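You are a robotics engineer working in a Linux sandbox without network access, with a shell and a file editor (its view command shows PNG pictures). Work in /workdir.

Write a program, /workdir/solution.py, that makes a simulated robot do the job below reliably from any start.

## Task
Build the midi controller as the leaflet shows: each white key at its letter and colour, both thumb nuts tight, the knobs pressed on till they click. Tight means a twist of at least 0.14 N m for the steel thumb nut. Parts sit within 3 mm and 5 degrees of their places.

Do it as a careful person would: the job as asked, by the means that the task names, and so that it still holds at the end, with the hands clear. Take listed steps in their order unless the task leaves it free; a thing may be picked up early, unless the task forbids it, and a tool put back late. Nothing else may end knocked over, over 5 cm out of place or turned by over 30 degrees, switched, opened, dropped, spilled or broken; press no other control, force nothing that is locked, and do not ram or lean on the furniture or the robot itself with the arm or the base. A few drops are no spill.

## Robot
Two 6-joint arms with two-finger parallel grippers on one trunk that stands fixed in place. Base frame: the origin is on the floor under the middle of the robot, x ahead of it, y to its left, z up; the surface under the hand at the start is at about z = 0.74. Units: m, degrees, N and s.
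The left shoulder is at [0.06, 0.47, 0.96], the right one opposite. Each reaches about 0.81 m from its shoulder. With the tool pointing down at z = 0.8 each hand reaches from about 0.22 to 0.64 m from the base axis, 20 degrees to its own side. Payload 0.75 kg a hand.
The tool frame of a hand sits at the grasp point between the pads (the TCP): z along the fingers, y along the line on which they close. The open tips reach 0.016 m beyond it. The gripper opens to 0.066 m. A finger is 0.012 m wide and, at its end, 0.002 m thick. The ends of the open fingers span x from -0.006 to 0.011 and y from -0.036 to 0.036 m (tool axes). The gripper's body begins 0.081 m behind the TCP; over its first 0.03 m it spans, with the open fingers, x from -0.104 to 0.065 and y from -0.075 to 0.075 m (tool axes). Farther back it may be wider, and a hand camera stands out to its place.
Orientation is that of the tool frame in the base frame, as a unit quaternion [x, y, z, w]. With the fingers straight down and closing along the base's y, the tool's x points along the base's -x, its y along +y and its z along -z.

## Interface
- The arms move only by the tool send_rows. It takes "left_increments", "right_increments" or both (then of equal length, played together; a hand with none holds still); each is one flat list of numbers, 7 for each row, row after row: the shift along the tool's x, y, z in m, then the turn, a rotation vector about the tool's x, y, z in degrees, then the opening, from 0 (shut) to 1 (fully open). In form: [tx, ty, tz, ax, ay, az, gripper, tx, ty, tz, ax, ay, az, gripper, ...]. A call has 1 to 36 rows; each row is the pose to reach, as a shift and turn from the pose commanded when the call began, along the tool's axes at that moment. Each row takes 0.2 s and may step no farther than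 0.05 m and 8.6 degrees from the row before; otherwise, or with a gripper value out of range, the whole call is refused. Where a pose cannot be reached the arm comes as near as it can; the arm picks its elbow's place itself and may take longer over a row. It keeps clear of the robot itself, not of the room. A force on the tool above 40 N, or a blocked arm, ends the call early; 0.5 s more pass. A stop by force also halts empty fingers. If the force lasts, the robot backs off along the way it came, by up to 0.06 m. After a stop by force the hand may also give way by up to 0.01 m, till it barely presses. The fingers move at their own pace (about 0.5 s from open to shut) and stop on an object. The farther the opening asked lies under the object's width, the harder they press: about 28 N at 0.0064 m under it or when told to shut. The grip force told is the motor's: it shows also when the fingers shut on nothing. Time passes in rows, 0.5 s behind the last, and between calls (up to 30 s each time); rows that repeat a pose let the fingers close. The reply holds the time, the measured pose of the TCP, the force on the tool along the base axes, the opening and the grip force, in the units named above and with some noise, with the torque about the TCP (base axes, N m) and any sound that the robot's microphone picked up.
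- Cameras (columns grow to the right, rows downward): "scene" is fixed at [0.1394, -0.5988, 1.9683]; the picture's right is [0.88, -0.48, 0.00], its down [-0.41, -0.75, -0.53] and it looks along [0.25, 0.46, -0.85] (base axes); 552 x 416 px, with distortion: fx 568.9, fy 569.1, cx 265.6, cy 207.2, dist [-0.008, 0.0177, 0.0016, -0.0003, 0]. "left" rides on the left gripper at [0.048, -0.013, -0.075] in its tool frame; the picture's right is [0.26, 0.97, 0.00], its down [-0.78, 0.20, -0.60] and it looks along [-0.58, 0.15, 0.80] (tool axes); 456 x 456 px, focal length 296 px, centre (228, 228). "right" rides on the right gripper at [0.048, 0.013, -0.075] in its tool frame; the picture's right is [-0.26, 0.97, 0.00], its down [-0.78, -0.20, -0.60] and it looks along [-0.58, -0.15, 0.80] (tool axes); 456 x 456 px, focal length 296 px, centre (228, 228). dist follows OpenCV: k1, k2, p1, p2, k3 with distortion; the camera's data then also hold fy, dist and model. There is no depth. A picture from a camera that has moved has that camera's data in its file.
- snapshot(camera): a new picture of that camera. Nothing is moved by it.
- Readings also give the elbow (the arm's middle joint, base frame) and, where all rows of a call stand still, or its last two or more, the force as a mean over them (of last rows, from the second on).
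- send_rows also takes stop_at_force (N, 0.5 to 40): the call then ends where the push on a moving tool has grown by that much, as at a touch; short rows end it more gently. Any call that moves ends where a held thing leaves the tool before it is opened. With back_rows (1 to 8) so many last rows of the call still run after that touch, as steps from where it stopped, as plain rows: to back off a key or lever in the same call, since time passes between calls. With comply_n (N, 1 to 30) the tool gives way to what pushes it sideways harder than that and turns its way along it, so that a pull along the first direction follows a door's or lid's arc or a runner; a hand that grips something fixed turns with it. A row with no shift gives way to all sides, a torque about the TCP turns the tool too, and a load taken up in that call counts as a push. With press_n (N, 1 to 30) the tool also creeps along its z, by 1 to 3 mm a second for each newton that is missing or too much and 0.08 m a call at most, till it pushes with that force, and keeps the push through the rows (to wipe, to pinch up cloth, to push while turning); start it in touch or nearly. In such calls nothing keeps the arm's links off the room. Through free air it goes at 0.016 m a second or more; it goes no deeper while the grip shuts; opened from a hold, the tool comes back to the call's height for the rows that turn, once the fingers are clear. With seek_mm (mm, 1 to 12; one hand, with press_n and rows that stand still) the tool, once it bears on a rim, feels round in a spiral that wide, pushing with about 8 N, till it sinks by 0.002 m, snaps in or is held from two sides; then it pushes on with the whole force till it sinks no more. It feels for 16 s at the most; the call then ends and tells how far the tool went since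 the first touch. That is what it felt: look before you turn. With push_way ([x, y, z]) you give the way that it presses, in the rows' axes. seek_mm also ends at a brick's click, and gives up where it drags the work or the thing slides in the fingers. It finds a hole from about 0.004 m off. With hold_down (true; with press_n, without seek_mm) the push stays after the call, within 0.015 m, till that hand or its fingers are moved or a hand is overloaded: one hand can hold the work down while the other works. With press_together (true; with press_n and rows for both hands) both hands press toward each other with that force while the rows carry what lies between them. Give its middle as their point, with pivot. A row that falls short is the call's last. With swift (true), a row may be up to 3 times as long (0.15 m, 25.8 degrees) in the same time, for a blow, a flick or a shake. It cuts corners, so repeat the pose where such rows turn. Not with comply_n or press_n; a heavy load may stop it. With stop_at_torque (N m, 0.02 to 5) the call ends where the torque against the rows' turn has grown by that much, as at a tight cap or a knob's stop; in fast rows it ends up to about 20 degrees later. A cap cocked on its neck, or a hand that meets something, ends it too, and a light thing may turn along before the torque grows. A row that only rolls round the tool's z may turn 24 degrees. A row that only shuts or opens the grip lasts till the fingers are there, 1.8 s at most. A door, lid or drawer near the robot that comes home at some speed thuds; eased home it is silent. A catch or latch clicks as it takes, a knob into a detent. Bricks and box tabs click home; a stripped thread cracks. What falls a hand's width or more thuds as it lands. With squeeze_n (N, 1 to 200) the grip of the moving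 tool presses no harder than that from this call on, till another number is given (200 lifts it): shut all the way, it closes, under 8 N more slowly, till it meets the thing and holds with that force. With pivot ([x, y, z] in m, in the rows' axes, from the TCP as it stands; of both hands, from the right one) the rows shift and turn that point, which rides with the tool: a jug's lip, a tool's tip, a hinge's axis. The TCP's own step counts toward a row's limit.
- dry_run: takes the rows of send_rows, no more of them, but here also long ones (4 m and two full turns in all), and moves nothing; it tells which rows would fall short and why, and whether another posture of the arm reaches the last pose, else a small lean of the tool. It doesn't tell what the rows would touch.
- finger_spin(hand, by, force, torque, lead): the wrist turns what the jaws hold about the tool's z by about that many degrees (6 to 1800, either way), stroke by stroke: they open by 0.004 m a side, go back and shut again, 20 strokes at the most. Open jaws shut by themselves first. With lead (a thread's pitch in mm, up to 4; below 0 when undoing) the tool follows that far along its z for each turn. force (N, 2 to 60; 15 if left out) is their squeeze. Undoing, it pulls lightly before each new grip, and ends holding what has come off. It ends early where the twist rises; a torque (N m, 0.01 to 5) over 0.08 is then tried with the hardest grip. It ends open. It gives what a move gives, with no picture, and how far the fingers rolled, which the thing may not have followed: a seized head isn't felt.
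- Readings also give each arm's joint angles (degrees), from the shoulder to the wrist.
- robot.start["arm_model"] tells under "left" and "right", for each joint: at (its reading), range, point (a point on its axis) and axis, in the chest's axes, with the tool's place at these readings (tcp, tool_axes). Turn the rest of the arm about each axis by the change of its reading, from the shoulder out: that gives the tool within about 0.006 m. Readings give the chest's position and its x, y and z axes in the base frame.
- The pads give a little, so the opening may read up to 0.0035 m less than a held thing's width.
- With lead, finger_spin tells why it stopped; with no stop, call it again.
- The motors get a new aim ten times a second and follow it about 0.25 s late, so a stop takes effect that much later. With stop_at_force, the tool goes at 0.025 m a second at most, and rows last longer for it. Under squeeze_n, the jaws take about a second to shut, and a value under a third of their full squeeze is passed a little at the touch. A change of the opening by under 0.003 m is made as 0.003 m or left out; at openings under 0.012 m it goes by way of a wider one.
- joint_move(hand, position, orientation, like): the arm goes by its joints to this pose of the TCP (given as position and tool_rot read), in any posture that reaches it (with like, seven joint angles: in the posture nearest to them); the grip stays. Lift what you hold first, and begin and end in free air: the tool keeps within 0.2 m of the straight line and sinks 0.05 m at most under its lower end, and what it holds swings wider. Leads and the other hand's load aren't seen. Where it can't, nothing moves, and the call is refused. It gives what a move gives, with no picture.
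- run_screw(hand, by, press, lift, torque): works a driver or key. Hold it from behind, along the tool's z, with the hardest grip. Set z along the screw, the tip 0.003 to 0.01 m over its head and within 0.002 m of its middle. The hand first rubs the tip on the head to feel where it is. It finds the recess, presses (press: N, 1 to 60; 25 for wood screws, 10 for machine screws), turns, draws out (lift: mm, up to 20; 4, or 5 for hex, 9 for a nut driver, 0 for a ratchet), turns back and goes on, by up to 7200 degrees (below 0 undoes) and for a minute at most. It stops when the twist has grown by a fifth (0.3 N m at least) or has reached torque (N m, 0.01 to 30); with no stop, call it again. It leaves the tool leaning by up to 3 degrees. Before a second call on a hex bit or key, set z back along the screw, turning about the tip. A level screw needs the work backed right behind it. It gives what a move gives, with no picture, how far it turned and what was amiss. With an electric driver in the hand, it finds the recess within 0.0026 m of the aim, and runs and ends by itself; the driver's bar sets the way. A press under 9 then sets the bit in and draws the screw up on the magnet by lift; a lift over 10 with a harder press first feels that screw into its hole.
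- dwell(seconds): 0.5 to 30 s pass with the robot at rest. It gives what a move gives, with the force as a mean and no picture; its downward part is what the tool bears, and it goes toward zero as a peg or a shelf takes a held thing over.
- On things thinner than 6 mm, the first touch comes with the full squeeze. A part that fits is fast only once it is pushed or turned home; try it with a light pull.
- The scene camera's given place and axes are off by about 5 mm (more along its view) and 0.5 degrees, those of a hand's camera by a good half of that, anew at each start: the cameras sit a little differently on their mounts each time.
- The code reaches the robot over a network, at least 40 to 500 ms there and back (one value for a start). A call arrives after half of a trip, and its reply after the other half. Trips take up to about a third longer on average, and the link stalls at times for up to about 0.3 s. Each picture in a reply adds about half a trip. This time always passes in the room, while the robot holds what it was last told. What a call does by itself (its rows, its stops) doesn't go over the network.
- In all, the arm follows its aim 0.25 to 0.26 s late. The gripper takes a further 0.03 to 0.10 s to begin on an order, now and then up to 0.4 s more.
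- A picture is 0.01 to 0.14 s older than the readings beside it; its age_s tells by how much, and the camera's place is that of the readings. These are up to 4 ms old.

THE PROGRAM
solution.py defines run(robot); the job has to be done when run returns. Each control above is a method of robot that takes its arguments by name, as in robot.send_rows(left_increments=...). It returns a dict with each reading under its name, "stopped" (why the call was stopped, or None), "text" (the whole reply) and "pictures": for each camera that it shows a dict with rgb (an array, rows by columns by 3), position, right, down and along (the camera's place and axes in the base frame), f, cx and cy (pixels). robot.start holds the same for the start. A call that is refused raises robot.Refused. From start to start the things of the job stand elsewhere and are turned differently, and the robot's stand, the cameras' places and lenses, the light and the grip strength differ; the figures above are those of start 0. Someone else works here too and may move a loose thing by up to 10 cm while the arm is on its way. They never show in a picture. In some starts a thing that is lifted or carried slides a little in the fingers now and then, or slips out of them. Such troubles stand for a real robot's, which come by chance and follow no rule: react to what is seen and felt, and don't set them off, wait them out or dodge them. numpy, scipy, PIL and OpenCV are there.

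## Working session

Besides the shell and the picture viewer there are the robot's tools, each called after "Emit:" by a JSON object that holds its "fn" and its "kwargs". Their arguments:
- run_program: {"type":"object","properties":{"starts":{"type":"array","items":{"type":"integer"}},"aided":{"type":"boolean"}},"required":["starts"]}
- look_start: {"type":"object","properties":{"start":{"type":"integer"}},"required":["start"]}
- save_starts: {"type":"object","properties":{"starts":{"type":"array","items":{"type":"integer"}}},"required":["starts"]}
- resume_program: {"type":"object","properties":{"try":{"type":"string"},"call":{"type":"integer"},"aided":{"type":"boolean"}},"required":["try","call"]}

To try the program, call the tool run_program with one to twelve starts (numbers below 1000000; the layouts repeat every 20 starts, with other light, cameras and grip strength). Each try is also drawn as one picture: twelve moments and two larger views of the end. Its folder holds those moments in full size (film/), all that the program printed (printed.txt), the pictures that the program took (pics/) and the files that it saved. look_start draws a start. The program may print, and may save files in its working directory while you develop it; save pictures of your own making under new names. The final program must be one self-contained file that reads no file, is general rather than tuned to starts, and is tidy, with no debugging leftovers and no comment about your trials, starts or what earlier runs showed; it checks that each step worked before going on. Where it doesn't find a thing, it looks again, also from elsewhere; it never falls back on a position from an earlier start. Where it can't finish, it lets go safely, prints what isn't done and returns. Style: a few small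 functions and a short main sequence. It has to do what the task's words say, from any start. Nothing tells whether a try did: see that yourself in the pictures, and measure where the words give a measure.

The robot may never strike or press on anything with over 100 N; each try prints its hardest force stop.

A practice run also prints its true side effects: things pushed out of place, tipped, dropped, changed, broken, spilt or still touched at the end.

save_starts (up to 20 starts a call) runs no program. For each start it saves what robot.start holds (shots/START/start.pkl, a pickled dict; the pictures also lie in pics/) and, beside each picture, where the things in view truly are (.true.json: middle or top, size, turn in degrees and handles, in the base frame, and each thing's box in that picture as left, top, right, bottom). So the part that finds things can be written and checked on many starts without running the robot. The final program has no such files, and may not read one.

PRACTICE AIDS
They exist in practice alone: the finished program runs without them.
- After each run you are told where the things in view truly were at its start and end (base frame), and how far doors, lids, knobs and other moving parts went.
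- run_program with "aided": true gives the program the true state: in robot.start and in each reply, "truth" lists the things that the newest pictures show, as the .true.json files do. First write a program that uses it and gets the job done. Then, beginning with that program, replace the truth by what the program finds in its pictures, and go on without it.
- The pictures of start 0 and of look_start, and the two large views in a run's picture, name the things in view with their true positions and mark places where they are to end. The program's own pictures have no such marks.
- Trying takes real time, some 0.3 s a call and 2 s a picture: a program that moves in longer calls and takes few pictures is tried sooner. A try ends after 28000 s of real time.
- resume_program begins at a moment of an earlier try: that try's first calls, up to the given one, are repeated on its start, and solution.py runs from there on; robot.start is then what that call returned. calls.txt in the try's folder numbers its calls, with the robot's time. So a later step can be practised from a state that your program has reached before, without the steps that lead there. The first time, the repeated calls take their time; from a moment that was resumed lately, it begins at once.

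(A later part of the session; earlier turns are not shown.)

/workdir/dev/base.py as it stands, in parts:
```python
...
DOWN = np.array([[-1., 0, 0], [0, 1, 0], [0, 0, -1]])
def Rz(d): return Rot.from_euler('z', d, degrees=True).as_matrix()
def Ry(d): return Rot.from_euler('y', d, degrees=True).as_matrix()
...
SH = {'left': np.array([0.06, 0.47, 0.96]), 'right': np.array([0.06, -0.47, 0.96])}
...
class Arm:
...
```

View /workdir/v/a.png

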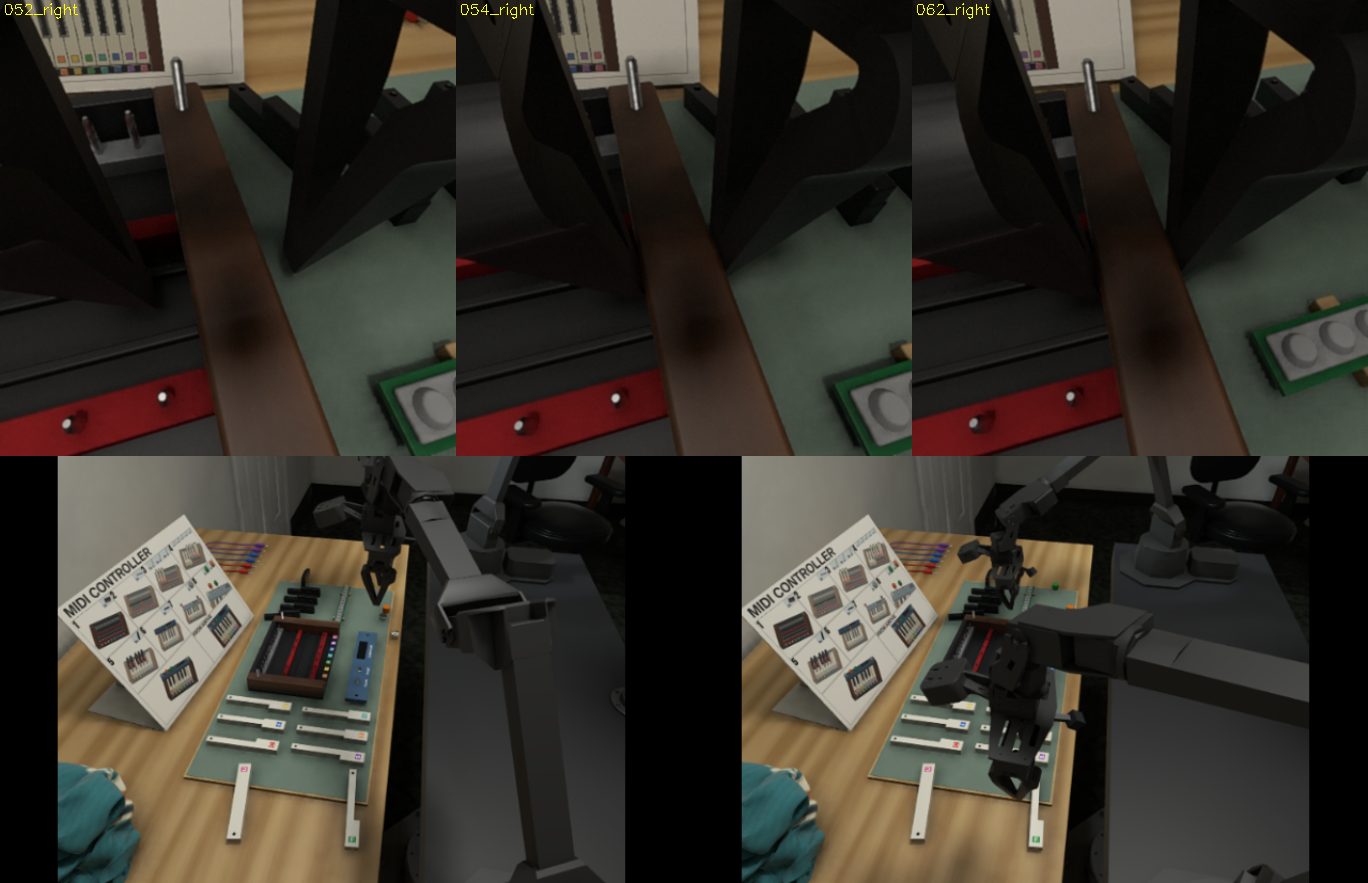

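```bash
cd /workdir; cat > dev/kin.py <<'EOF'
SIGN = {'left': -1, 'right': 1}
UPPER, FORE, HAND, CRANK = np.hypot(0.06, 0.3), 0.3, 0.1998, np.degrees(np.arctan2(0.06, 0.3))
def fk(side, q):
    s = SIGN[side]
    A = Rz(s * q[0]); B = A @ Ry(q[1] + q[2])
    R = B @ Rz(s * q[3]) @ Ry(q[4]) @ Rz(s * q[5])
    elbow = SH[side] + UPPER * (A @ Ry(q[1] + CRANK))[:, 2]
    return elbow + FORE * B[:, 2] + HAND * R[:, 2], R, elbow
def ik(side, p, R):
    s = SIGN[side]
    w = np.asarray(p) - HAND * R[:, 2] - SH[side]
    d = np.linalg.norm(w)
    bend = np.degrees(np.arccos((d * d - UPPER ** 2 - FORE ** 2) / (2 * UPPER * FORE)))
    up = np.degrees(np.arctan2(np.hypot(w[0], w[1]), w[2]) - np.arccos((d * d + UPPER ** 2 - FORE ** 2) / (2 * UPPER * d)))
    az = np.degrees(np.arctan2(w[1], w[0]))
    a, b, c = Rot.from_matrix((Rz(az) @ Ry(up + bend)).T @ R).as_euler('ZYZ', degrees=True)
    return np.array([s * az, up - CRANK, bend + CRANK, s * a, b, s * c])
EOF
cat > dev/e4.py <<'EOF'

def run(robot):
    rng = np.random.default_rng(1)
    A = {s: Arm(robot, s) for s in SIGN}
    log = []
    def goq(qs, n=1, tag=''):
        kw = {}
        tg = {}
        for s, a in A.items():
            p, R, _ = fk(s, qs[s])
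            rv = Rot.from_matrix(a.R.T @ R).as_rotvec(degrees=True); d = a.R.T @ (p - a.p)
            tg[s] = (d, rv); a.p, a.R = p, R
            n = int(max(n, np.ceil(np.linalg.norm(d) / 0.04), np.ceil(np.linalg.norm(rv) / 8)))
        for s in A:
            d, rv = tg[s]
            kw[s + '_increments'] = [float(x) for i in range(1, n + 1) for x in list(d * i / n) + list(rv * i / n) + [1]]
        r = robot.send_rows(**kw)
        if r['stopped']: print(r['stopped'])
        log.append((tag, dict(qs), n, {k: v for k, v in r.items() if k not in ('pictures', 'truth')}))
    for k, (p, R) in enumerate([((0.47, 0.13, 0.86), DOWN), ((0.5, 0.12, 0.87), Ry(-25) @ Rz(170) @ DOWN), ((0.38, 0.3, 0.85), DOWN)]):
        q0 = {}
        for s, a in A.items():
            M = np.diag([1, -SIGN[s], 1])
            pp, RR = M @ np.array(p), M @ R @ M
            r = robot.joint_move(hand=s, position=list(map(float, pp)), orientation=list(map(float, Rot.from_matrix(RR).as_quat())))
            print(pp, r[s + '_position'], r[s + '_joint angles'], np.round(ik(s, pp, RR), 1), r['clock'])
            if k == 0: print(r['text'])
            a.p, a.R = pp, RR
            q0[s] = ik(s, pp, RR)
        sc = np.array([1, 1, 1.5, 2, 2, 2])
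        for amp in list(np.arange(0.25, 1.6, 0.25)) + list(np.arange(1.25, -1.6, -0.25)) + list(np.arange(-1.25, 0.1, 0.25)):
            goq({s: q0[s] + amp * sc for s in A}, tag=f'tri{k}')
        for i in range(20):
            d = rng.uniform(-1.3, 1.3, 6) * sc
            goq({s: q0[s] + d for s in A}, n=int(rng.choice([1, 3])), tag=f'rnd{k}')
    pickle.dump(log, open('log.pkl', 'wb'))
    print(robot.dry_run(left_increments=[0.3, 0, 0, 0, 0, 0, 1]))
EOF
cat dev/base.py dev/kin.py dev/e4.py > solution.py
```

```text
(no output)
```

Emit:
{"fn": "run_program", "kwargs": {"starts": [0,2,7,33]}}

```text
start 0: the program ran to its end; ended at 171 s after 139 calls; force stops 0; side effects: none; picture: runs/005_start0/film.png
truly, at the start (base frame, m): contact strip middle [0.5, -0.2, 0.762], turned -90.0 degrees; low c key middle [0.627, 0.333, 0.756], turned 92.0 degrees; black key middle [0.615, -0.12, 0.761], turned -90.0 degrees; d key middle [0.452, 0.251, 0.756], turned -90.0 degrees; black key middle [0.615, -0.161, 0.761], turned -90.0 degrees; e key middle [0.617, 0.199, 0.756], turned -90.0 degrees; f key middle [0.404, 0.462, 0.747], turned 149.0 degrees; black key middle [0.615, -0.202, 0.761], turned -90.0 degrees; g key middle [0.452, 0.199, 0.756], turned -90.0 degrees; black key middle [0.615, -0.243, 0.761], turned -90.0 degrees; a key middle [0.62, 0.282, 0.756], turned -93.0 degrees; black key middle [0.626, -0.295, 0.761], turned -60.0 degrees; b key middle [0.452, 0.303, 0.756], turned -90.0 degrees; high c key middle [0.619, 0.397, 0.754], turned 82.0 degrees; control rail middle [0.417, 0.04, 0.768], turned -90.0 degrees; steel thumb nut middle [0.459, -0.129, 0.757], turned -44.0 degrees
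truly, at the end (base frame, m): contact strip middle [0.5, -0.2, 0.762], turned -90.0 degrees; low c key middle [0.627, 0.333, 0.756], turned 92.0 degrees; black key middle [0.615, -0.12, 0.761], turned -90.0 degrees; d key middle [0.452, 0.251, 0.756], turned -90.0 degrees; black key middle [0.615, -0.161, 0.761], turned -90.0 degrees; e key middle [0.617, 0.199, 0.756], turned -90.0 degrees; f key middle [0.404, 0.462, 0.747], turned 149.0 degrees; black key middle [0.615, -0.202, 0.761], turned -90.0 degrees; g key middle [0.452, 0.199, 0.756], turned -90.0 degrees; black key middle [0.615, -0.243, 0.761], turned -90.0 degrees; a key middle [0.62, 0.282, 0.756], turned -93.0 degrees; black key middle [0.626, -0.295, 0.761], turned -60.0 degrees; b key middle [0.452, 0.303, 0.756], turned -90.0 degrees; high c key middle [0.619, 0.397, 0.754], turned 82.0 degrees; control rail middle [0.417, 0.04, 0.768], turned -90.0 degrees; steel thumb nut middle [0.459, -0.129, 0.757], turned -44.0 degrees
64.5 -0.  73.8 39.7] 1.4
clock: 1.4
left_position: [0.4652, 0.1356, 0.8504]
left_tool_rot: [-0.002, 1.0, 0.009, -0.012]
left_contact_force: [-6.5, 6.3, 0.3]
left_moment: [0.04, 0.02, 0.11]
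left_gripper_width: 0.0659
left_gripper_force: 0.0
left_joint angles: [39.5, 42.2, 0.0, 65.6, 0.2, 73.9, 39.7]
left_elbow: [0.25, 0.3139, 1.142]
right_position: [0.3956, -0.129, 0.9669]
right_tool_rot: [-0.003, 1.0, -0.008, -0.008]
right_contact_force: [1.2, 1.8, -0.1]
right_moment: [-0.04, 0.07, 0.0]
right_gripper_width: 0.0659
right_gripper_force: 0.1
right_joint angles: [45.4, 26.1, 0.0, 70.9, 0.0, 84.3, 45.1]
right_elbow: [0.19, -0.3381, 1.2031]
chest position: [-0.0001, 0.0, 0.96]
chest axes: [[1.0, 0.0, 0.0], [0.0, 1.0, 0.0], [0.0, 0.0, 1.0]]
[ 0.47 -0.13  0.86] [0.4638, -0.1346, 0.8506] [39.7, 42.2, 0.0, 65.7, -0.1, 73.9, 39.9] [39.7 41.8 64.5 -0.  73.8 39.7] 2.8
clock: 2.8
left_position: [0.4661, 0.1348, 0.8505]
left_tool_rot: [-0.002, 1.0, 0.008, -0.01]
left_contact_force: [-5.3, 5.5, 1.0]
left_moment: [0.03, 0.03, 0.08]
left_gripper_width: 0.0659
left_gripper_force: 0.2
left_joint angles: [39.5, 42.4, 0.0, 65.3, 0.2, 73.8, 39.7]
left_elbow: [0.25, 0.3129, 1.1411]
right_position: [0.4638, -0.1346, 0.8506]
right_tool_rot: [0.002, 1.0, -0.01, -0.011]
right_contact_force: [-7.5, -5.6, 0.4]
right_moment: [-0.1, 0.04, -0.06]
right_gripper_width: 0.0659
right_gripper_force: 0.0
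right_joint angles: [39.7, 42.2, 0.0, 65.7, -0.1, 73.9, 39.9]
right_elbow: [0.2489, -0.3129, 1.1421]
chest position: [-0.0001, 0.0, 0.96]
chest axes: [[1.0, 0.0, 0.0], [0.0, 1.0, 0.0], [0.0, 0.0, 1.0]]
[0.5  0.12 0.87] [0.4975, 0.1243, 0.8495] [44.3, 37.6, 0.0, 77.7, -22.2, 50.7, -133.3] [  44.5   35.5   77.7  -22.5   50.7 -133.5] 58.1
[ 0.5  -0.12  0.87] [0.4985, -0.1256, 0.8492] [44.2, 37.7, 0.0, 77.7, -22.6, 50.8, -132.9] [  44.5   35.5   77.7  -22.5   50.7 -133.5] 61.4
[0.38 0.3  0.85] [0.3769, 0.3004, 0.8408] [28.3, 15.0, 0.0, 115.2, -0.2, 51.2, 27.7] [ 28.   13.5 115.3   0.   51.2  28. ] 116.7
[ 0.38 -0.3   0.85] [0.3769, -0.2997, 0.8407] [28.2, 15.1, 0.0, 115.1, 0.0, 51.3, 27.3] [ 28.   13.5 115.3   0.   51.2  28. ] 119.8
{'stopped': None, 'text': "left hand would fall short: row 1 (row 1: the arm would meet the robot's body; short by 0.1 m and 0.0 degrees; no clear posture reaches the last pose from here)", 'left hand would fall short': "row 1 (row 1: the arm would meet the robot's body; short by 0.1 m and 0.0 degrees; no clear posture reaches the last pose from here)", 'pictures': {}}

start 2: the program ran to its end; ended at 144 s after 139 calls; force stops 0; side effects: none; picture: runs/005_start2/film.png
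truly, at the start (base frame, m): contact strip middle [0.4, -0.35, 0.762], turned -90.0 degrees; low c key middle [0.517, 0.153, 0.756], turned -90.0 degrees; black key middle [0.546, -0.271, 0.761], turned -75.0 degrees; d key middle [0.352, 0.101, 0.756], turned -90.0 degrees; black key middle [0.515, -0.311, 0.761], turned -90.0 degrees; e key middle [0.517, 0.049, 0.756], turned -90.0 degrees; f key middle [0.288, 0.254, 0.755], turned -175.0 degrees; black key middle [0.515, -0.352, 0.761], turned -90.0 degrees; g key middle [0.352, 0.049, 0.756], turned -90.0 degrees; black key middle [0.515, -0.393, 0.761], turned -90.0 degrees; a key middle [0.517, 0.101, 0.756], turned -90.0 degrees; black key middle [0.529, -0.484, 0.758], turned -177.0 degrees; b key middle [0.352, 0.153, 0.756], turned -90.0 degrees; high c key middle [0.484, 0.274, 0.754], turned 9.0 degrees; control rail middle [0.317, -0.11, 0.768], turned -90.0 degrees; steel thumb nut middle [0.25, -0.251, 0.75], turned -94.0 degrees
truly, at the end (base frame, m): contact strip middle [0.4, -0.35, 0.762], turned -90.0 degrees; low c key middle [0.517, 0.153, 0.756], turned -90.0 degrees; black key middle [0.546, -0.271, 0.761], turned -75.0 degrees; d key middle [0.352, 0.101, 0.756], turned -90.0 degrees; black key middle [0.515, -0.311, 0.761], turned -90.0 degrees; e key middle [0.517, 0.049, 0.756], turned -90.0 degrees; f key middle [0.288, 0.254, 0.755], turned -175.0 degrees; black key middle [0.515, -0.352, 0.761], turned -90.0 degrees; g key middle [0.352, 0.049, 0.756], turned -90.0 degrees; black key middle [0.515, -0.393, 0.761], turned -90.0 degrees; a key middle [0.517, 0.101, 0.756], turned -90.0 degrees; black key middle [0.529, -0.484, 0.758], turned -177.0 degrees; b key middle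 [0.352, 0.153, 0.756], turned -90.0 degrees; high c key middle [0.484, 0.274, 0.754], turned 9.0 degrees; control rail middle [0.317, -0.11, 0.768], turned -90.0 degrees; steel thumb nut middle [0.25, -0.251, 0.75], turned -94.0 degrees
.7 41.8 64.5 -0.  73.8 39.7] 1.4
clock: 1.4
left_position: [0.4694, 0.1312, 0.8554]
left_tool_rot: [-0.003, 1.0, 0.003, -0.005]
left_contact_force: [1.7, -1.1, 2.1]
left_moment: [0.02, 0.04, 0.07]
left_gripper_width: 0.066
left_gripper_force: 0.1
left_joint angles: [39.6, 42.5, 0.0, 64.1, 0.2, 74.2, 39.7]
left_elbow: [0.25, 0.313, 1.141]
right_position: [0.3291, -0.328, 1.0575]
right_tool_rot: [-0.001, 1.0, -0.004, -0.007]
right_contact_force: [1.4, 1.6, 0.4]
right_moment: [-0.08, 0.05, -0.07]
right_gripper_width: 0.066
right_gripper_force: 0.1
right_joint angles: [27.8, -9.7, 0.0, 101.4, 0.0, 89.4, 27.6]
right_elbow: [0.0672, -0.4659, 1.266]
chest position: [0.0, -0.0, 0.9598]
chest axes: [[1.0, 0.0, 0.0], [0.0, 1.0, 0.0], [0.0, 0.0, 1.0]]
[ 0.47 -0.13  0.86] [0.467, -0.1364, 0.8506] [39.3, 42.3, 0.0, 65.4, 0.0, 73.8, 39.1] [39.7 41.8 64.5 -0.  73.8 39.7] 3.3
clock: 3.3
left_position: [0.4691, 0.1311, 0.8549]
left_tool_rot: [-0.002, 1.0, 0.003, -0.006]
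left_contact_force: [0.2, -0.5, 1.9]
left_moment: [0.07, 0.04, 0.06]
left_gripper_width: 0.066
left_gripper_force: 0.0
left_joint angles: [39.6, 42.6, 0.0, 64.1, 0.2, 74.1, 39.7]
left_elbow: [0.25, 0.313, 1.141]
right_position: [0.467, -0.1364, 0.8506]
right_tool_rot: [-0.002, 1.0, -0.009, -0.011]
right_contact_force: [-6.9, -6.3, 0.3]
right_moment: [-0.03, 0.04, 0.12]
right_gripper_width: 0.066
right_gripper_force: 0.1
right_joint angles: [39.3, 42.3, 0.0, 65.4, 0.0, 73.8, 39.1]
right_elbow: [0.2499, -0.3139, 1.1419]
chest position: [0.0, -0.0, 0.9598]
chest axes: [[1.0, 0.0, 0.0], [0.0, 1.0, 0.0], [0.0, 0.0, 1.0]]
[0.5  0.12 0.87] [0.4983, 0.1252, 0.8491] [44.2, 37.7, 0.0, 77.8, -22.3, 50.6, -133.4] [  44.5   35.5   77.7  -22.5   50.7 -133.5] 50.1
[ 0.5  -0.12  0.87] [0.4984, -0.1256, 0.8491] [44.2, 37.6, 0.0, 77.8, -22.2, 50.6, -133.1] [  44.5   35.5   77.7  -22.5   50.7 -133.5] 53.2
[0.38 0.3  0.85] [0.3767, 0.2999, 0.8411] [28.3, 15.0, 0.0, 115.2, -0.2, 51.2, 28.0] [ 28.   13.5 115.3   0.   51.2  28. ] 99.5
[ 0.38 -0.3   0.85] [0.3763, -0.2999, 0.8407] [28.3, 14.9, 0.0, 115.3, 0.0, 51.0, 27.3] [ 28.   13.5 115.3   0.   51.2  28. ] 102.4
{'stopped': None, 'text': "left hand would fall short: row 1 (row 1: the arm would meet the robot's body; short by 0.1 m and 0.0 degrees; no clear posture reaches the last pose from here)", 'left hand would fall short': "row 1 (row 1: the arm would meet the robot's body; short by 0.1 m and 0.0 degrees; no clear posture reaches the last pose from here)", 'pictures': {}}

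start 7: the program ran to its end; ended at 177 s after 139 calls; force stops 0; side effects: none; picture: runs/005_start7/film.png
truly, at the start (base frame, m): contact strip middle [0.45, -0.3, 0.762], turned -90.0 degrees; low c key middle [0.567, 0.203, 0.756], turned -90.0 degrees; black key middle [0.611, -0.225, 0.761], turned -82.0 degrees; d key middle [0.402, 0.151, 0.756], turned -90.0 degrees; black key middle [0.565, -0.261, 0.761], turned -90.0 degrees; e key middle [0.567, 0.099, 0.756], turned -90.0 degrees; f key middle [0.392, 0.308, 0.753], turned -118.0 degrees; black key middle [0.565, -0.302, 0.761], turned -90.0 degrees; g key middle [0.402, 0.099, 0.756], turned -90.0 degrees; black key middle [0.565, -0.343, 0.761], turned -90.0 degrees; a key middle [0.567, 0.151, 0.756], turned -90.0 degrees; black key middle [0.605, -0.478, 0.752], turned 71.0 degrees; b key middle [0.402, 0.203, 0.756], turned -90.0 degrees; high c key middle [0.603, 0.307, 0.755], turned 35.0 degrees; control rail middle [0.319, -0.059, 0.76], turned -91.0 degrees; steel thumb nut middle [0.375, -0.223, 0.757], turned -90.0 degrees
truly, at the end (base frame, m): contact strip middle [0.45, -0.3, 0.762], turned -90.0 degrees; low c key middle [0.567, 0.203, 0.756], turned -90.0 degrees; black key middle [0.611, -0.225, 0.761], turned -82.0 degrees; d key middle [0.402, 0.151, 0.756], turned -90.0 degrees; black key middle [0.565, -0.261, 0.761], turned -90.0 degrees; e key middle [0.567, 0.099, 0.756], turned -90.0 degrees; f key middle [0.392, 0.308, 0.753], turned -118.0 degrees; black key middle [0.565, -0.302, 0.761], turned -90.0 degrees; g key middle [0.402, 0.099, 0.756], turned -90.0 degrees; black key middle [0.565, -0.343, 0.761], turned -90.0 degrees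; a key middle [0.567, 0.151, 0.756], turned -90.0 degrees; black key middle [0.605, -0.478, 0.752], turned 71.0 degrees; b key middle [0.402, 0.203, 0.756], turned -90.0 degrees; high c key middle [0.603, 0.307, 0.755], turned 35.0 degrees; control rail middle [0.319, -0.059, 0.76], turned -91.0 degrees; steel thumb nut middle [0.375, -0.223, 0.757], turned -90.0 degrees
5 -0.  73.8 39.7] 1.2
clock: 1.2
left_position: [0.471, 0.1351, 0.855]
left_tool_rot: [-0.005, 1.0, 0.004, -0.003]
left_contact_force: [0.7, 0.3, 1.9]
left_moment: [0.02, 0.0, 0.04]
left_gripper_width: 0.066
left_gripper_force: 0.1
left_joint angles: [39.2, 42.2, 0.0, 64.8, -0.1, 73.7, 39.8]
left_elbow: [0.2501, 0.3152, 1.142]
right_position: [0.4128, -0.2956, 1.0542]
right_tool_rot: [-0.002, 1.0, -0.005, -0.011]
right_contact_force: [-1.7, -1.2, -1.5]
right_moment: [0.0, -0.09, 0.02]
right_gripper_width: 0.066
right_gripper_force: 0.1
right_joint angles: [26.3, 7.5, 0.0, 81.6, 0.1, 92.2, 26.0]
right_elbow: [0.1481, -0.4261, 1.2499]
chest position: [0.0, -0.0001, 0.9597]
chest axes: [[1.0, 0.0, 0.0], [0.0, 1.0, 0.0], [0.0, 0.0, 1.0]]
[ 0.47 -0.13  0.86] [0.4647, -0.1346, 0.8501] [39.6, 42.4, 0.0, 65.3, 0.2, 74.1, 39.0] [39.7 41.8 64.5 -0.  73.8 39.7] 3.1
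clock: 3.1
left_position: [0.4693, 0.1329, 0.8538]
left_tool_rot: [-0.003, 1.0, 0.003, -0.004]
left_contact_force: [1.0, -0.7, 2.0]
left_moment: [0.07, 0.01, 0.08]
left_gripper_width: 0.066
left_gripper_force: 0.1
left_joint angles: [39.5, 42.3, 0.0, 64.8, 0.0, 73.6, 39.7]
left_elbow: [0.2501, 0.3141, 1.142]
right_position: [0.4647, -0.1346, 0.8501]
right_tool_rot: [-0.005, 1.0, -0.01, -0.013]
right_contact_force: [-7.6, -5.8, 0.0]
right_moment: [-0.08, 0.05, 0.11]
right_gripper_width: 0.066
right_gripper_force: 0.0
right_joint angles: [39.6, 42.4, 0.0, 65.3, 0.2, 74.1, 39.0]
right_elbow: [0.2498, -0.3131, 1.141]
chest position: [0.0, -0.0001, 0.9597]
chest axes: [[1.0, 0.0, 0.0], [0.0, 1.0, 0.0], [0.0, 0.0, 1.0]]
[0.5  0.12 0.87] [0.4971, 0.1246, 0.8493] [44.3, 37.6, 0.0, 77.8, -22.2, 50.8, -133.3] [  44.5   35.5   77.7  -22.5   50.7 -133.5] 60.9
[ 0.5  -0.12  0.87] [0.4979, -0.1248, 0.8496] [44.3, 37.6, 0.0, 77.6, -22.3, 50.8, -132.9] [  44.5   35.5   77.7  -22.5   50.7 -133.5] 64.2
[0.38 0.3  0.85] [0.3768, 0.3001, 0.8408] [28.3, 15.1, 0.0, 115.1, -0.2, 51.3, 27.5] [ 28.   13.5 115.3   0.   51.2  28. ] 121.5
[ 0.38 -0.3   0.85] [0.3772, -0.3001, 0.841] [28.3, 15.1, 0.0, 115.0, -0.2, 51.4, 27.7] [ 28.   13.5 115.3   0.   51.2  28. ] 124.7
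{'stopped': None, 'text': "left hand would fall short: row 1 (row 1: the arm would meet the robot's body; short by 0.1 m and 0.0 degrees; no clear posture reaches the last pose from here)", 'left hand would fall short': "row 1 (row 1: the arm would meet the robot's body; short by 0.1 m and 0.0 degrees; no clear posture reaches the last pose from here)", 'pictures': {}}

start 33: the program ran to its end; ended at 141 s after 139 calls; force stops 0; side effects: none; picture: runs/005_start33/film.png
truly, at the start (base frame, m): contact strip middle [0.45, -0.3, 0.762], turned -90.0 degrees; low c key middle [0.567, 0.203, 0.756], turned -90.0 degrees; black key middle [0.565, -0.22, 0.761], turned -90.0 degrees; d key middle [0.402, 0.151, 0.756], turned -90.0 degrees; black key middle [0.565, -0.261, 0.761], turned -90.0 degrees; e key middle [0.567, 0.099, 0.756], turned -90.0 degrees; f key middle [0.366, 0.359, 0.747], turned 112.0 degrees; black key middle [0.565, -0.302, 0.761], turned -90.0 degrees; g key middle [0.359, 0.111, 0.756], turned 85.0 degrees; black key middle [0.565, -0.343, 0.761], turned -90.0 degrees; a key middle [0.567, 0.151, 0.756], turned -90.0 degrees; black key middle [0.645, -0.474, 0.752], turned -136.0 degrees; b key middle [0.402, 0.203, 0.756], turned -90.0 degrees; high c key middle [0.559, 0.364, 0.747], turned -127.0 degrees; control rail middle [0.367, -0.06, 0.768], turned -90.0 degrees; steel thumb nut middle [0.394, -0.233, 0.757], turned -78.0 degrees
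truly, at the end (base frame, m): contact strip middle [0.45, -0.3, 0.762], turned -90.0 degrees; low c key middle [0.567, 0.203, 0.756], turned -90.0 degrees; black key middle [0.565, -0.22, 0.761], turned -90.0 degrees; d key middle [0.402, 0.151, 0.756], turned -90.0 degrees; black key middle [0.565, -0.261, 0.761], turned -90.0 degrees; e key middle [0.567, 0.099, 0.756], turned -90.0 degrees; f key middle [0.366, 0.359, 0.747], turned 112.0 degrees; black key middle [0.565, -0.302, 0.761], turned -90.0 degrees; g key middle [0.359, 0.111, 0.756], turned 85.0 degrees; black key middle [0.565, -0.343, 0.761], turned -90.0 degrees; a key middle [0.567, 0.151, 0.756], turned -90.0 degrees; black key middle [0.645, -0.474, 0.752], turned -136.0 degrees; b key middle [0.402, 0.203, 0.756], turned -90.0 degrees; high c key middle [0.559, 0.364, 0.747], turned -127.0 degrees; control rail middle [0.367, -0.06, 0.768], turned -90.0 degrees; steel thumb nut middle [0.394, -0.233, 0.757], turned -78.0 degrees
64.5 -0.  73.8 39.7] 1.3
clock: 1.3
left_position: [0.4701, 0.1339, 0.8548]
left_tool_rot: [-0.004, 1.0, 0.005, -0.005]
left_contact_force: [0.4, 0.5, 1.2]
left_moment: [0.06, 0.04, 0.05]
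left_gripper_width: 0.066
left_gripper_force: 0.1
left_joint angles: [39.3, 42.4, 0.0, 64.5, 0.0, 74.0, 39.7]
left_elbow: [0.25, 0.314, 1.1421]
right_position: [0.431, -0.366, 1.0515]
right_tool_rot: [-0.001, 1.0, -0.004, -0.01]
right_contact_force: [-0.8, 0.5, 0.4]
right_moment: [0.03, 0.01, -0.01]
right_gripper_width: 0.066
right_gripper_force: 0.1
right_joint angles: [15.7, 5.8, 0.0, 84.5, 0.0, 91.0, 15.5]
right_elbow: [0.1457, -0.4459, 1.2531]
chest position: [0.0002, -0.0002, 0.96]
chest axes: [[1.0, 0.0, 0.0], [0.0, 1.0, 0.0], [0.0, 0.0, 1.0]]
[ 0.47 -0.13  0.86] [0.4645, -0.1338, 0.8501] [39.8, 42.5, 0.0, 65.1, 0.0, 74.2, 39.2] [39.7 41.8 64.5 -0.  73.8 39.7] 2.9
clock: 2.9
left_position: [0.4701, 0.1334, 0.8535]
left_tool_rot: [-0.003, 1.0, 0.004, -0.005]
left_contact_force: [0.5, 0.7, 1.2]
left_moment: [0.08, 0.01, 0.09]
left_gripper_width: 0.066
left_gripper_force: 0.1
left_joint angles: [39.4, 42.5, 0.0, 64.5, 0.0, 73.8, 39.6]
left_elbow: [0.251, 0.314, 1.1409]
right_position: [0.4645, -0.1338, 0.8501]
right_tool_rot: [-0.004, 1.0, -0.011, -0.012]
right_contact_force: [-7.7, -6.5, 0.6]
right_moment: [-0.03, 0.03, 0.08]
right_gripper_width: 0.066
right_gripper_force: 0.1
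right_joint angles: [39.8, 42.5, 0.0, 65.1, 0.0, 74.2, 39.2]
right_elbow: [0.2499, -0.312, 1.1409]
chest position: [0.0002, -0.0002, 0.96]
chest axes: [[1.0, 0.0, 0.0], [0.0, 1.0, 0.0], [0.0, 0.0, 1.0]]
[0.5  0.12 0.87] [0.4975, 0.1249, 0.8492] [44.4, 37.6, 0.0, 77.8, -22.6, 50.7, -133.1] [  44.5   35.5   77.7  -22.5   50.7 -133.5] 48.7
[ 0.5  -0.12  0.87] [0.4986, -0.1249, 0.8498] [44.3, 37.7, 0.0, 77.5, -22.5, 50.9, -133.1] [  44.5   35.5   77.7  -22.5   50.7 -133.5] 51.7
[0.38 0.3  0.85] [0.3766, 0.3008, 0.8412] [28.3, 15.0, 0.0, 115.2, -0.3, 51.2, 28.0] [ 28.   13.5 115.3   0.   51.2  28. ] 97.3
[ 0.38 -0.3   0.85] [0.3766, -0.3002, 0.8412] [28.2, 15.0, 0.0, 115.2, -0.1, 51.3, 27.4] [ 28.   13.5 115.3   0.   51.2  28. ] 100.2
{'stopped': None, 'text': "left hand would fall short: row 1 (row 1: the arm would meet the robot's body; short by 0.1 m and 0.0 degrees; no clear posture reaches the last pose from here)", 'left hand would fall short': "row 1 (row 1: the arm would meet the robot's body; short by 0.1 m and 0.0 degrees; no clear posture reaches the last pose from here)", 'pictures': {}}
```

```bash
cd /workdir; ls runs; ls runs/005*; cut -c1-600 runs/005*/printed.txt
```

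```text
002_start0
003_start2
004_start2
005_start0
005_start2
005_start33
005_start7
runs/005_start0:
calls.txt
film
film.png
log.pkl
pics
printed.txt
solution.py

runs/005_start2:
calls.txt
film
film.png
log.pkl
pics
printed.txt
solution.py

runs/005_start33:
calls.txt
film
film.png
log.pkl
pics
printed.txt
solution.py

runs/005_start7:
calls.txt
film
film.png
log.pkl
pics
printed.txt
solution.py
[0.47 0.13 0.86] [0.4652, 0.1356, 0.8504] [39.5, 42.2, 0.0, 65.6, 0.2, 73.9, 39.7] [39.7 41.8 64.5 -0.  73.8 39.7] 1.4
clock: 1.4
left_position: [0.4652, 0.1356, 0.8504]
left_tool_rot: [-0.002, 1.0, 0.009, -0.012]
left_contact_force: [-6.5, 6.3, 0.3]
left_moment: [0.04, 0.02, 0.11]
left_gripper_width: 0.0659
left_gripper_force: 0.0
left_joint angles: [39.5, 42.2, 0.0, 65.6, 0.2, 73.9, 39.7]
left_elbow: [0.25, 0.3139, 1.142]
right_position: [0.3956, -0.129, 0.9669]
right_tool_rot: [-0.003, 1.0, -0.008, -0.008]
right_contact_force: [1.2, 1.8, -0.1]
right_moment: [-0.04, 0.07, 0.0]
right_gripper_width: 0.0659
right_gripper_force: 0.1
right_joint angles: [45.4, 26.1, 0.0, 70.9, 0.0, 84.3, 45.1]
right_elbow: [0.19, -0.3381, 1.2031]
chest position: [-0.0001, 0.0, 0.96]
chest axes: [[1.0, 0.0, 0.0], [0.0, 1.0, 0.0], [0.0, 0.0, 1.0]]
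[ 0.47 -0.13  0.86] [0.4638, -0.1346, 0.8506] [39.7, 42.2, 0.0, 65.7, -0.1, 73.9, 39.9] [39.7 41.8 64.5 -0.  73.8 39.7] 2.8
clock: 2.8
left_position: [0.4661, 0.1348, 0.8505]
left_tool_rot: [-0.002, 1.0, 0.008, -0.01]
left_contact_force: [-5.3, 5.5, 1.0]
left_moment: [0.03, 0.03, 0.08]
left_gripper_width: 0.0659
left_gripper_force: 0.2
left_joint angles: [39.5, 42.4, 0.0, 65.3, 0.2, 73.8, 39.7]
left_elbow: [0.25, 0.3129, 1.1411]
right_position: [0.4638, -0.1346, 0.8506]
right_tool_rot: [0.002, 1.0, -0.01, -0.011]
right_contact_force: [-7.5, -5.6, 0.4]
right_moment: [-0.1, 0.04, -0.06]
right_gripper_width: 0.0659
right_gripper_force: 0.0
right_joint angles: [39.7, 42.2, 0.0, 65.7, -0.1, 73.9, 39.9]
right_elbow: [0.2489, -0.3129, 1.1421]
chest position: [-0.0001, 0.0, 0.96]
chest axes: [[1.0, 0.0, 0.0], [0.0, 1.0, 0.0], [0.0, 0.0, 1.0]]
[0.5  0.12 0.87] [0.4975, 0.1243, 0.8495] [44.3, 37.6, 0.0, 77.7, -22.2, 50.7, -133.3] [  44.5   35.5   77.7  -22.5   50.7 -133.5] 58.1
[ 0.5  -0.12  0.87] [0.4985, -0.1256, 0.8492] [44.2, 37.7, 0.0, 77.7, -22.6, 50.8, -132.9] [  44.5   35.5   77.7  -22.5   50.7 -133.5] 61.4
[0.38 0.3  0.85] [0.3769, 0.3004, 0.8408] [28.3, 15.0, 0.0, 115.2, -0.2, 51.2, 27.7] [ 28.   13.5 115.3   0.   51.2  28. ] 116.7
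[ 0.38 -0.3   0.85] [0.3769, -0.2997, 0.8407] [28.2, 15.1, 0.0, 115.1, 0.0, 51.3, 27.3] [ 28.   13.5 115.3   0.   51.2  28. ] 119.8
{'stopped': None, 'text': "left hand would fall short: row 1 (row 1: the arm would meet the robot's body; short by 0.1 m and 0.0 degrees; no clear posture reaches the last pose from here)", 'left hand would fall short': "row 1 (row 1: the arm would meet the robot's body; short by 0.1 m and 0.0 degrees; no clear posture reaches the last pose from here)", 'pictures': {}}
[0.47 0.13 0.86] [0.4694, 0.1312, 0.8554] [39.6, 42.5, 0.0, 64.1, 0.2, 74.2, 39.7] [39.7 41.8 64.5 -0.  73.8 39.7] 1.4
clock: 1.4
left_position: [0.4694, 0.1312, 0.8554]
left_tool_rot: [-0.003, 1.0, 0.003, -0.005]
left_contact_force: [1.7, -1.1, 2.1]
left_moment: [0.02, 0.04, 0.07]
left_gripper_width: 0.066
left_gripper_force: 0.1
left_joint angles: [39.6, 42.5, 0.0, 64.1, 0.2, 74.2, 39.7]
left_elbow: [0.25, 0.313, 1.141]
right_position: [0.3291, -0.328, 1.0575]
right_tool_rot: [-0.001, 1.0, -0.004, -0.007]
right_contact_force: [1.4, 1.6, 0.4]
right_moment: [-0.08, 0.05, -0.07]
right_gripper_width: 0.066
right_gripper_force: 0.1
right_joint angles: [27.8, -9.7, 0.0, 101.4, 0.0, 89.4, 27.6]
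right_elbow: [0.0672, -0.4659, 1.266]
chest position: [0.0, -0.0, 0.9598]
chest axes: [[1.0, 0.0, 0.0], [0.0, 1.0, 0.0], [0.0, 0.0, 1.0]]
[ 0.47 -0.13  0.86] [0.467, -0.1364, 0.8506] [39.3, 42.3, 0.0, 65.4, 0.0, 73.8, 39.1] [39.7 41.8 64.5 -0.  73.8 39.7] 3.3
clock: 3.3
left_position: [0.4691, 0.1311, 0.8549]
left_tool_rot: [-0.002, 1.0, 0.003, -0.006]
left_contact_force: [0.2, -0.5, 1.9]
left_moment: [0.07, 0.04, 0.06]
left_gripper_width: 0.066
left_gripper_force: 0.0
left_joint angles: [39.6, 42.6, 0.0, 64.1, 0.2, 74.1, 39.7]
left_elbow: [0.25, 0.313, 1.141]
right_position: [0.467, -0.1364, 0.8506]
right_tool_rot: [-0.002, 1.0, -0.009, -0.011]
right_contact_force: [-6.9, -6.3, 0.3]
right_moment: [-0.03, 0.04, 0.12]
right_gripper_width: 0.066
right_gripper_force: 0.1
right_joint angles: [39.3, 42.3, 0.0, 65.4, 0.0, 73.8, 39.1]
right_elbow: [0.2499, -0.3139, 1.1419]
chest position: [0.0, -0.0, 0.9598]
chest axes: [[1.0, 0.0, 0.0], [0.0, 1.0, 0.0], [0.0, 0.0, 1.0]]
[0.5  0.12 0.87] [0.4983, 0.1252, 0.8491] [44.2, 37.7, 0.0, 77.8, -22.3, 50.6, -133.4] [  44.5   35.5   77.7  -22.5   50.7 -133.5] 50.1
[ 0.5  -0.12  0.87] [0.4984, -0.1256, 0.8491] [44.2, 37.6, 0.0, 77.8, -22.2, 50.6, -133.1] [  44.5   35.5   77.7  -22.5   50.7 -133.5] 53.2
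[0.38 0.3  0.85] [0.3767, 0.2999, 0.8411] [28.3, 15.0, 0.0, 115.2, -0.2, 51.2, 28.0] [ 28.   13.5 115.3   0.   51.2  28. ] 99.5
[ 0.38 -0.3   0.85] [0.3763, -0.2999, 0.8407] [28.3, 14.9, 0.0, 115.3, 0.0, 51.0, 27.3] [ 28.   13.5 115.3   0.   51.2  28. ] 102.4
{'stopped': None, 'text': "left hand would fall short: row 1 (row 1: the arm would meet the robot's body; short by 0.1 m and 0.0 degrees; no clear posture reaches the last pose from here)", 'left hand would fall short': "row 1 (row 1: the arm would meet the robot's body; short by 0.1 m and 0.0 degrees; no clear posture reaches the last pose from here)", 'pictures': {}}
[0.47 0.13 0.86] [0.4701, 0.1339, 0.8548] [39.3, 42.4, 0.0, 64.5, 0.0, 74.0, 39.7] [39.7 41.8 64.5 -0.  73.8 39.7] 1.3
clock: 1.3
left_position: [0.4701, 0.1339, 0.8548]
left_tool_rot: [-0.004, 1.0, 0.005, -0.005]
left_contact_force: [0.4, 0.5, 1.2]
left_moment: [0.06, 0.04, 0.05]
left_gripper_width: 0.066
left_gripper_force: 0.1
left_joint angles: [39.3, 42.4, 0.0, 64.5, 0.0, 74.0, 39.7]
left_elbow: [0.25, 0.314, 1.1421]
right_position: [0.431, -0.366, 1.0515]
right_tool_rot: [-0.001, 1.0, -0.004, -0.01]
right_contact_force: [-0.8, 0.5, 0.4]
right_moment: [0.03, 0.01, -0.01]
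right_gripper_width: 0.066
right_gripper_force: 0.1
right_joint angles: [15.7, 5.8, 0.0, 84.5, 0.0, 91.0, 15.5]
right_elbow: [0.1457, -0.4459, 1.2531]
chest position: [0.0002, -0.0002, 0.96]
chest axes: [[1.0, 0.0, 0.0], [0.0, 1.0, 0.0], [0.0, 0.0, 1.0]]
[ 0.47 -0.13  0.86] [0.4645, -0.1338, 0.8501] [39.8, 42.5, 0.0, 65.1, 0.0, 74.2, 39.2] [39.7 41.8 64.5 -0.  73.8 39.7] 2.9
clock: 2.9
left_position: [0.4701, 0.1334, 0.8535]
left_tool_rot: [-0.003, 1.0, 0.004, -0.005]
left_contact_force: [0.5, 0.7, 1.2]
left_moment: [0.08, 0.01, 0.09]
left_gripper_width: 0.066
left_gripper_force: 0.1
left_joint angles: [39.4, 42.5, 0.0, 64.5, 0.0, 73.8, 39.6]
left_elbow: [0.251, 0.314, 1.1409]
right_position: [0.4645, -0.1338, 0.8501]
right_tool_rot: [-0.004, 1.0, -0.011, -0.012]
right_contact_force: [-7.7, -6.5, 0.6]
right_moment: [-0.03, 0.03, 0.08]
right_gripper_width: 0.066
right_gripper_force: 0.1
right_joint angles: [39.8, 42.5, 0.0, 65.1, 0.0, 74.2, 39.2]
right_elbow: [0.2499, -0.312, 1.1409]
chest position: [0.0002, -0.0002, 0.96]
chest axes: [[1.0, 0.0, 0.0], [0.0, 1.0, 0.0], [0.0, 0.0, 1.0]]
[0.5  0.12 0.87] [0.4975, 0.1249, 0.8492] [44.4, 37.6, 0.0, 77.8, -22.6, 50.7, -133.1] [  44.5   35.5   77.7  -22.5   50.7 -133.5] 48.7
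[ 0.5  -0.12  0.87] [0.4986, -0.1249, 0.8498] [44.3, 37.7, 0.0, 77.5, -22.5, 50.9, -133.1] [  44.5   35.5   77.7  -22.5   50.7 -133.5] 51.7
[0.38 0.3  0.85] [0.3766, 0.3008, 0.8412] [28.3, 15.0, 0.0, 115.2, -0.3, 51.2, 28.0] [ 28.   13.5 115.3   0.   51.2  28. ] 97.3
[ 0.38 -0.3   0.85] [0.3766, -0.3002, 0.8412] [28.2, 15.0, 0.0, 115.2, -0.1, 51.3, 27.4] [ 28.   13.5 115.3   0.   51.2  28. ] 100.2
{'stopped': None, 'text': "left hand would fall short: row 1 (row 1: the arm would meet the robot's body; short by 0.1 m and 0.0 degrees; no clear posture reaches the last pose from here)", 'left hand would fall short': "row 1 (row 1: the arm would meet the robot's body; short by 0.1 m and 0.0 degrees; no clear posture reaches the last pose from here)", 'pictures': {}}
[0.47 0.13 0.86] [0.471, 0.1351, 0.855] [39.2, 42.2, 0.0, 64.8, -0.1, 73.7, 39.8] [39.7 41.8 64.5 -0.  73.8 39.7] 1.2
clock: 1.2
left_position: [0.471, 0.1351, 0.855]
left_tool_rot: [-0.005, 1.0, 0.004, -0.003]
left_contact_force: [0.7, 0.3, 1.9]
left_moment: [0.02, 0.0, 0.04]
left_gripper_width: 0.066
left_gripper_force: 0.1
left_joint angles: [39.2, 42.2, 0.0, 64.8, -0.1, 73.7, 39.8]
left_elbow: [0.2501, 0.3152, 1.142]
right_position: [0.4128, -0.2956, 1.0542]
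right_tool_rot: [-0.002, 1.0, -0.005, -0.011]
right_contact_force: [-1.7, -1.2, -1.5]
right_moment: [0.0, -0.09, 0.02]
right_gripper_width: 0.066
right_gripper_force: 0.1
right_joint angles: [26.3, 7.5, 0.0, 81.6, 0.1, 92.2, 26.0]
right_elbow: [0.1481, -0.4261, 1.2499]
chest position: [0.0, -0.0001, 0.9597]
chest axes: [[1.0, 0.0, 0.0], [0.0, 1.0, 0.0], [0.0, 0.0, 1.0]]
[ 0.47 -0.13  0.86] [0.4647, -0.1346, 0.8501] [39.6, 42.4, 0.0, 65.3, 0.2, 74.1, 39.0] [39.7 41.8 64.5 -0.  73.8 39.7] 3.1
clock: 3.1
left_position: [0.4693, 0.1329, 0.8538]
left_tool_rot: [-0.003, 1.0, 0.003, -0.004]
left_contact_force: [1.0, -0.7, 2.0]
left_moment: [0.07, 0.01, 0.08]
left_gripper_width: 0.066
left_gripper_force: 0.1
left_joint angles: [39.5, 42.3, 0.0, 64.8, 0.0, 73.6, 39.7]
left_elbow: [0.2501, 0.3141, 1.142]
right_position: [0.4647, -0.1346, 0.8501]
right_tool_rot: [-0.005, 1.0, -0.01, -0.013]
right_contact_force: [-7.6, -5.8, 0.0]
right_moment: [-0.08, 0.05, 0.11]
right_gripper_width: 0.066
right_gripper_force: 0.0
right_joint angles: [39.6, 42.4, 0.0, 65.3, 0.2, 74.1, 39.0]
right_elbow: [0.2498, -0.3131, 1.141]
chest position: [0.0, -0.0001, 0.9597]
chest axes: [[1.0, 0.0, 0.0], [0.0, 1.0, 0.0], [0.0, 0.0, 1.0]]
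[0.5  0.12 0.87] [0.4971, 0.1246, 0.8493] [44.3, 37.6, 0.0, 77.8, -22.2, 50.8, -133.3] [  44.5   35.5   77.7  -22.5   50.7 -133.5] 60.9
[ 0.5  -0.12  0.87] [0.4979, -0.1248, 0.8496] [44.3, 37.6, 0.0, 77.6, -22.3, 50.8, -132.9] [  44.5   35.5   77.7  -22.5   50.7 -133.5] 64.2
[0.38 0.3  0.85] [0.3768, 0.3001, 0.8408] [28.3, 15.1, 0.0, 115.1, -0.2, 51.3, 27.5] [ 28.   13.5 115.3   0.   51.2  28. ] 121.5
[ 0.38 -0.3   0.85] [0.3772, -0.3001, 0.841] [28.3, 15.1, 0.0, 115.0, -0.2, 51.4, 27.7] [ 28.   13.5 115.3   0.   51.2  28. ] 124.7
{'stopped': None, 'text': "left hand would fall short: row 1 (row 1: the arm would meet the robot's body; short by 0.1 m and 0.0 degrees; no clear posture reaches the last pose from here)", 'left hand would fall short': "row 1 (row 1: the arm would meet the robot's body; short by 0.1 m and 0.0 degrees; no clear posture reaches the last pose from here)", 'pictures': {}}
```

```bash
cd /workdir; python3 -c "import matplotlib; print(matplotlib.__version__)"; cat > dev/plot.py <<'EOF'
import cv2,numpy as np
COL=[(255,0,0),(0,140,0),(0,0,255),(0,160,200),(200,0,200),(160,160,0),(0,0,0),(120,120,120)]
def panel(series,title='',W=400,H=260,line=True):
    im=np.full((H,W,3),255,np.uint8)
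    X=np.concatenate([s[0] for s in series]);Y=np.concatenate([s[1] for s in series])
    x0,x1,y0,y1=X.min(),X.max(),Y.min(),Y.max(); x1+=1e-9;y1+=1e-9
    f=lambda x,y:(int(40+(x-x0)/(x1-x0)*(W-50)),int(H-20-(y-y0)/(y1-y0)*(H-40)))
    if y0<0<y1: cv2.line(im,f(x0,0),f(x1,0),(200,200,200))
    for k,(x,y) in enumerate(series):
        P=[f(a,b) for a,b in zip(x,y)]
        for i,p in enumerate(P):
            cv2.circle(im,p,2,COL[k%8],-1)
            if line and i: cv2.line(im,P[i-1],p,COL[k%8],1)
    for t,p in ((f'{y1:.2f}',(0,24)),(f'{y0:.2f}',(0,H-20)),(f'{x0:.2f}',(40,H-4)),(f'{x1:.2f}',(W-50,H-4)),(title,(60,12))): cv2.putText(im,t,p,0,0.4,(0,0,0))
    return im
def sheet(ps,cols,out):
    while len(ps)%cols: ps.append(np.full_like(ps[0],255))
    cv2.imwrite(out,np.vstack([np.hstack(ps[i:i+cols]) for i in range(0,len(ps),cols)]))
EOF
cat > dev/a1.py <<'EOF'
exec(open('dev/base.py').read()); exec(open('dev/kin.py').read())
from plot import *
ps=[]
for k in range(3):
  S=[[] for j in range(6)]
  for st in (0,2,7):
    log=pickle.load(open(f'runs/005_start{st}/log.pkl','rb'))
    for s in SIGN:
        L=[l for l in log if l[0]==f'tri{k}']
        qc=np.array([l[1][s] for l in L]); qr=np.array([np.delete(l[3][s+'_joint angles'],2) for l in L])
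        qi=np.array([ik(s,l[3][s+'_position'],Rot.from_quat(l[3][s+'_tool_rot']).as_matrix()) for l in L])
        if st==0: print(np.round((qi-qr).mean(0),3),np.round((qi-qr).std(0),3))
        for j in range(6): S[j].append((qc[:,j],(qi-qc)[:,j]))
  ps+=[panel(S[j],f'pose{k} j{j}',300,240) for j in range(6)]
sheet(ps,6,'v/a.png')
EOF
PYTHONPATH=dev python3 dev/a1.py
```

```text
Traceback (most recent call last):
  File "<string>", line 1, in <module>
    import matplotlib; print(matplotlib.__version__)
    ^^^^^^^^^^^^^^^^^
ModuleNotFoundError: No module named 'matplotlib'
Traceback (most recent call last):
  File "/workdir/dev/a1.py", line 1, in <module>
    exec(open('dev/base.py').read()); exec(open('dev/kin.py').read())
    ~~~~^^^^^^^^^^^^^^^^^^^^^^^^^^^^
  File "<string>", line 1, in <module>
ModuleNotFoundError: No module named 'cv2'
```

View /workdir/v/a.png

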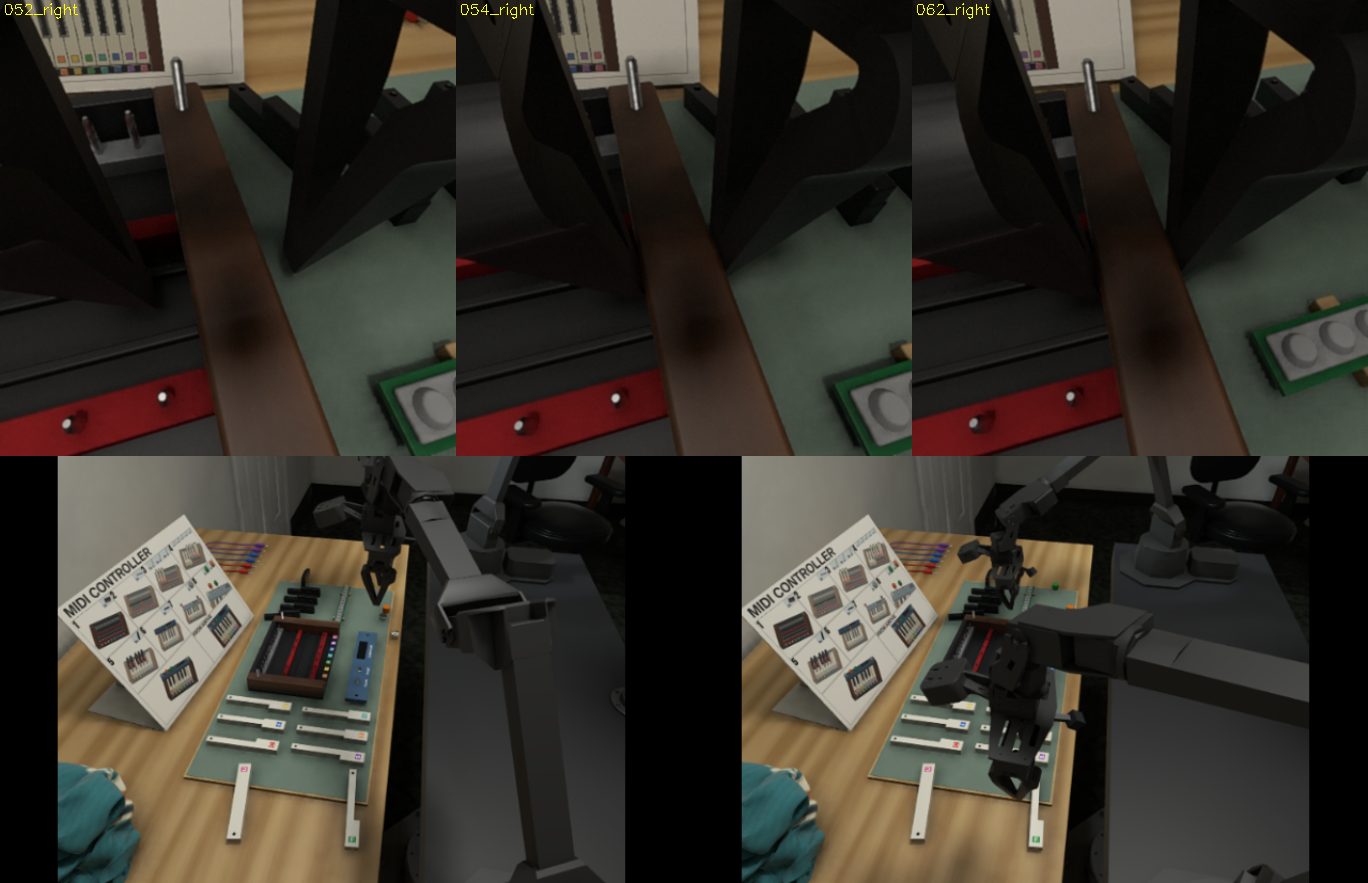

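```bash
cd /workdir; python3 dev/a1.py && echo ok
```

```text
[-0.003 -0.117  0.153 -0.017 -0.073  0.037] [0.036 0.045 0.053 0.048 0.061 0.063]
[ 0.017 -0.115  0.129 -0.019 -0.036  0.062] [0.031 0.048 0.077 0.055 0.066 0.054]
[ 0.013 -0.095  0.1    0.009  0.042  0.041] [0.028 0.051 0.079 0.087 0.08  0.079]
[-0.011 -0.058  0.066  0.066  0.044 -0.007] [0.029 0.04  0.071 0.063 0.079 0.058]
[ 0.019 -0.092  0.109 -0.046 -0.049  0.075] [0.044 0.043 0.045 0.072 0.057 0.082]
[ 0.008 -0.108  0.116 -0.043 -0.058  0.069] [0.035 0.028 0.046 0.062 0.063 0.05 ]
ok
```

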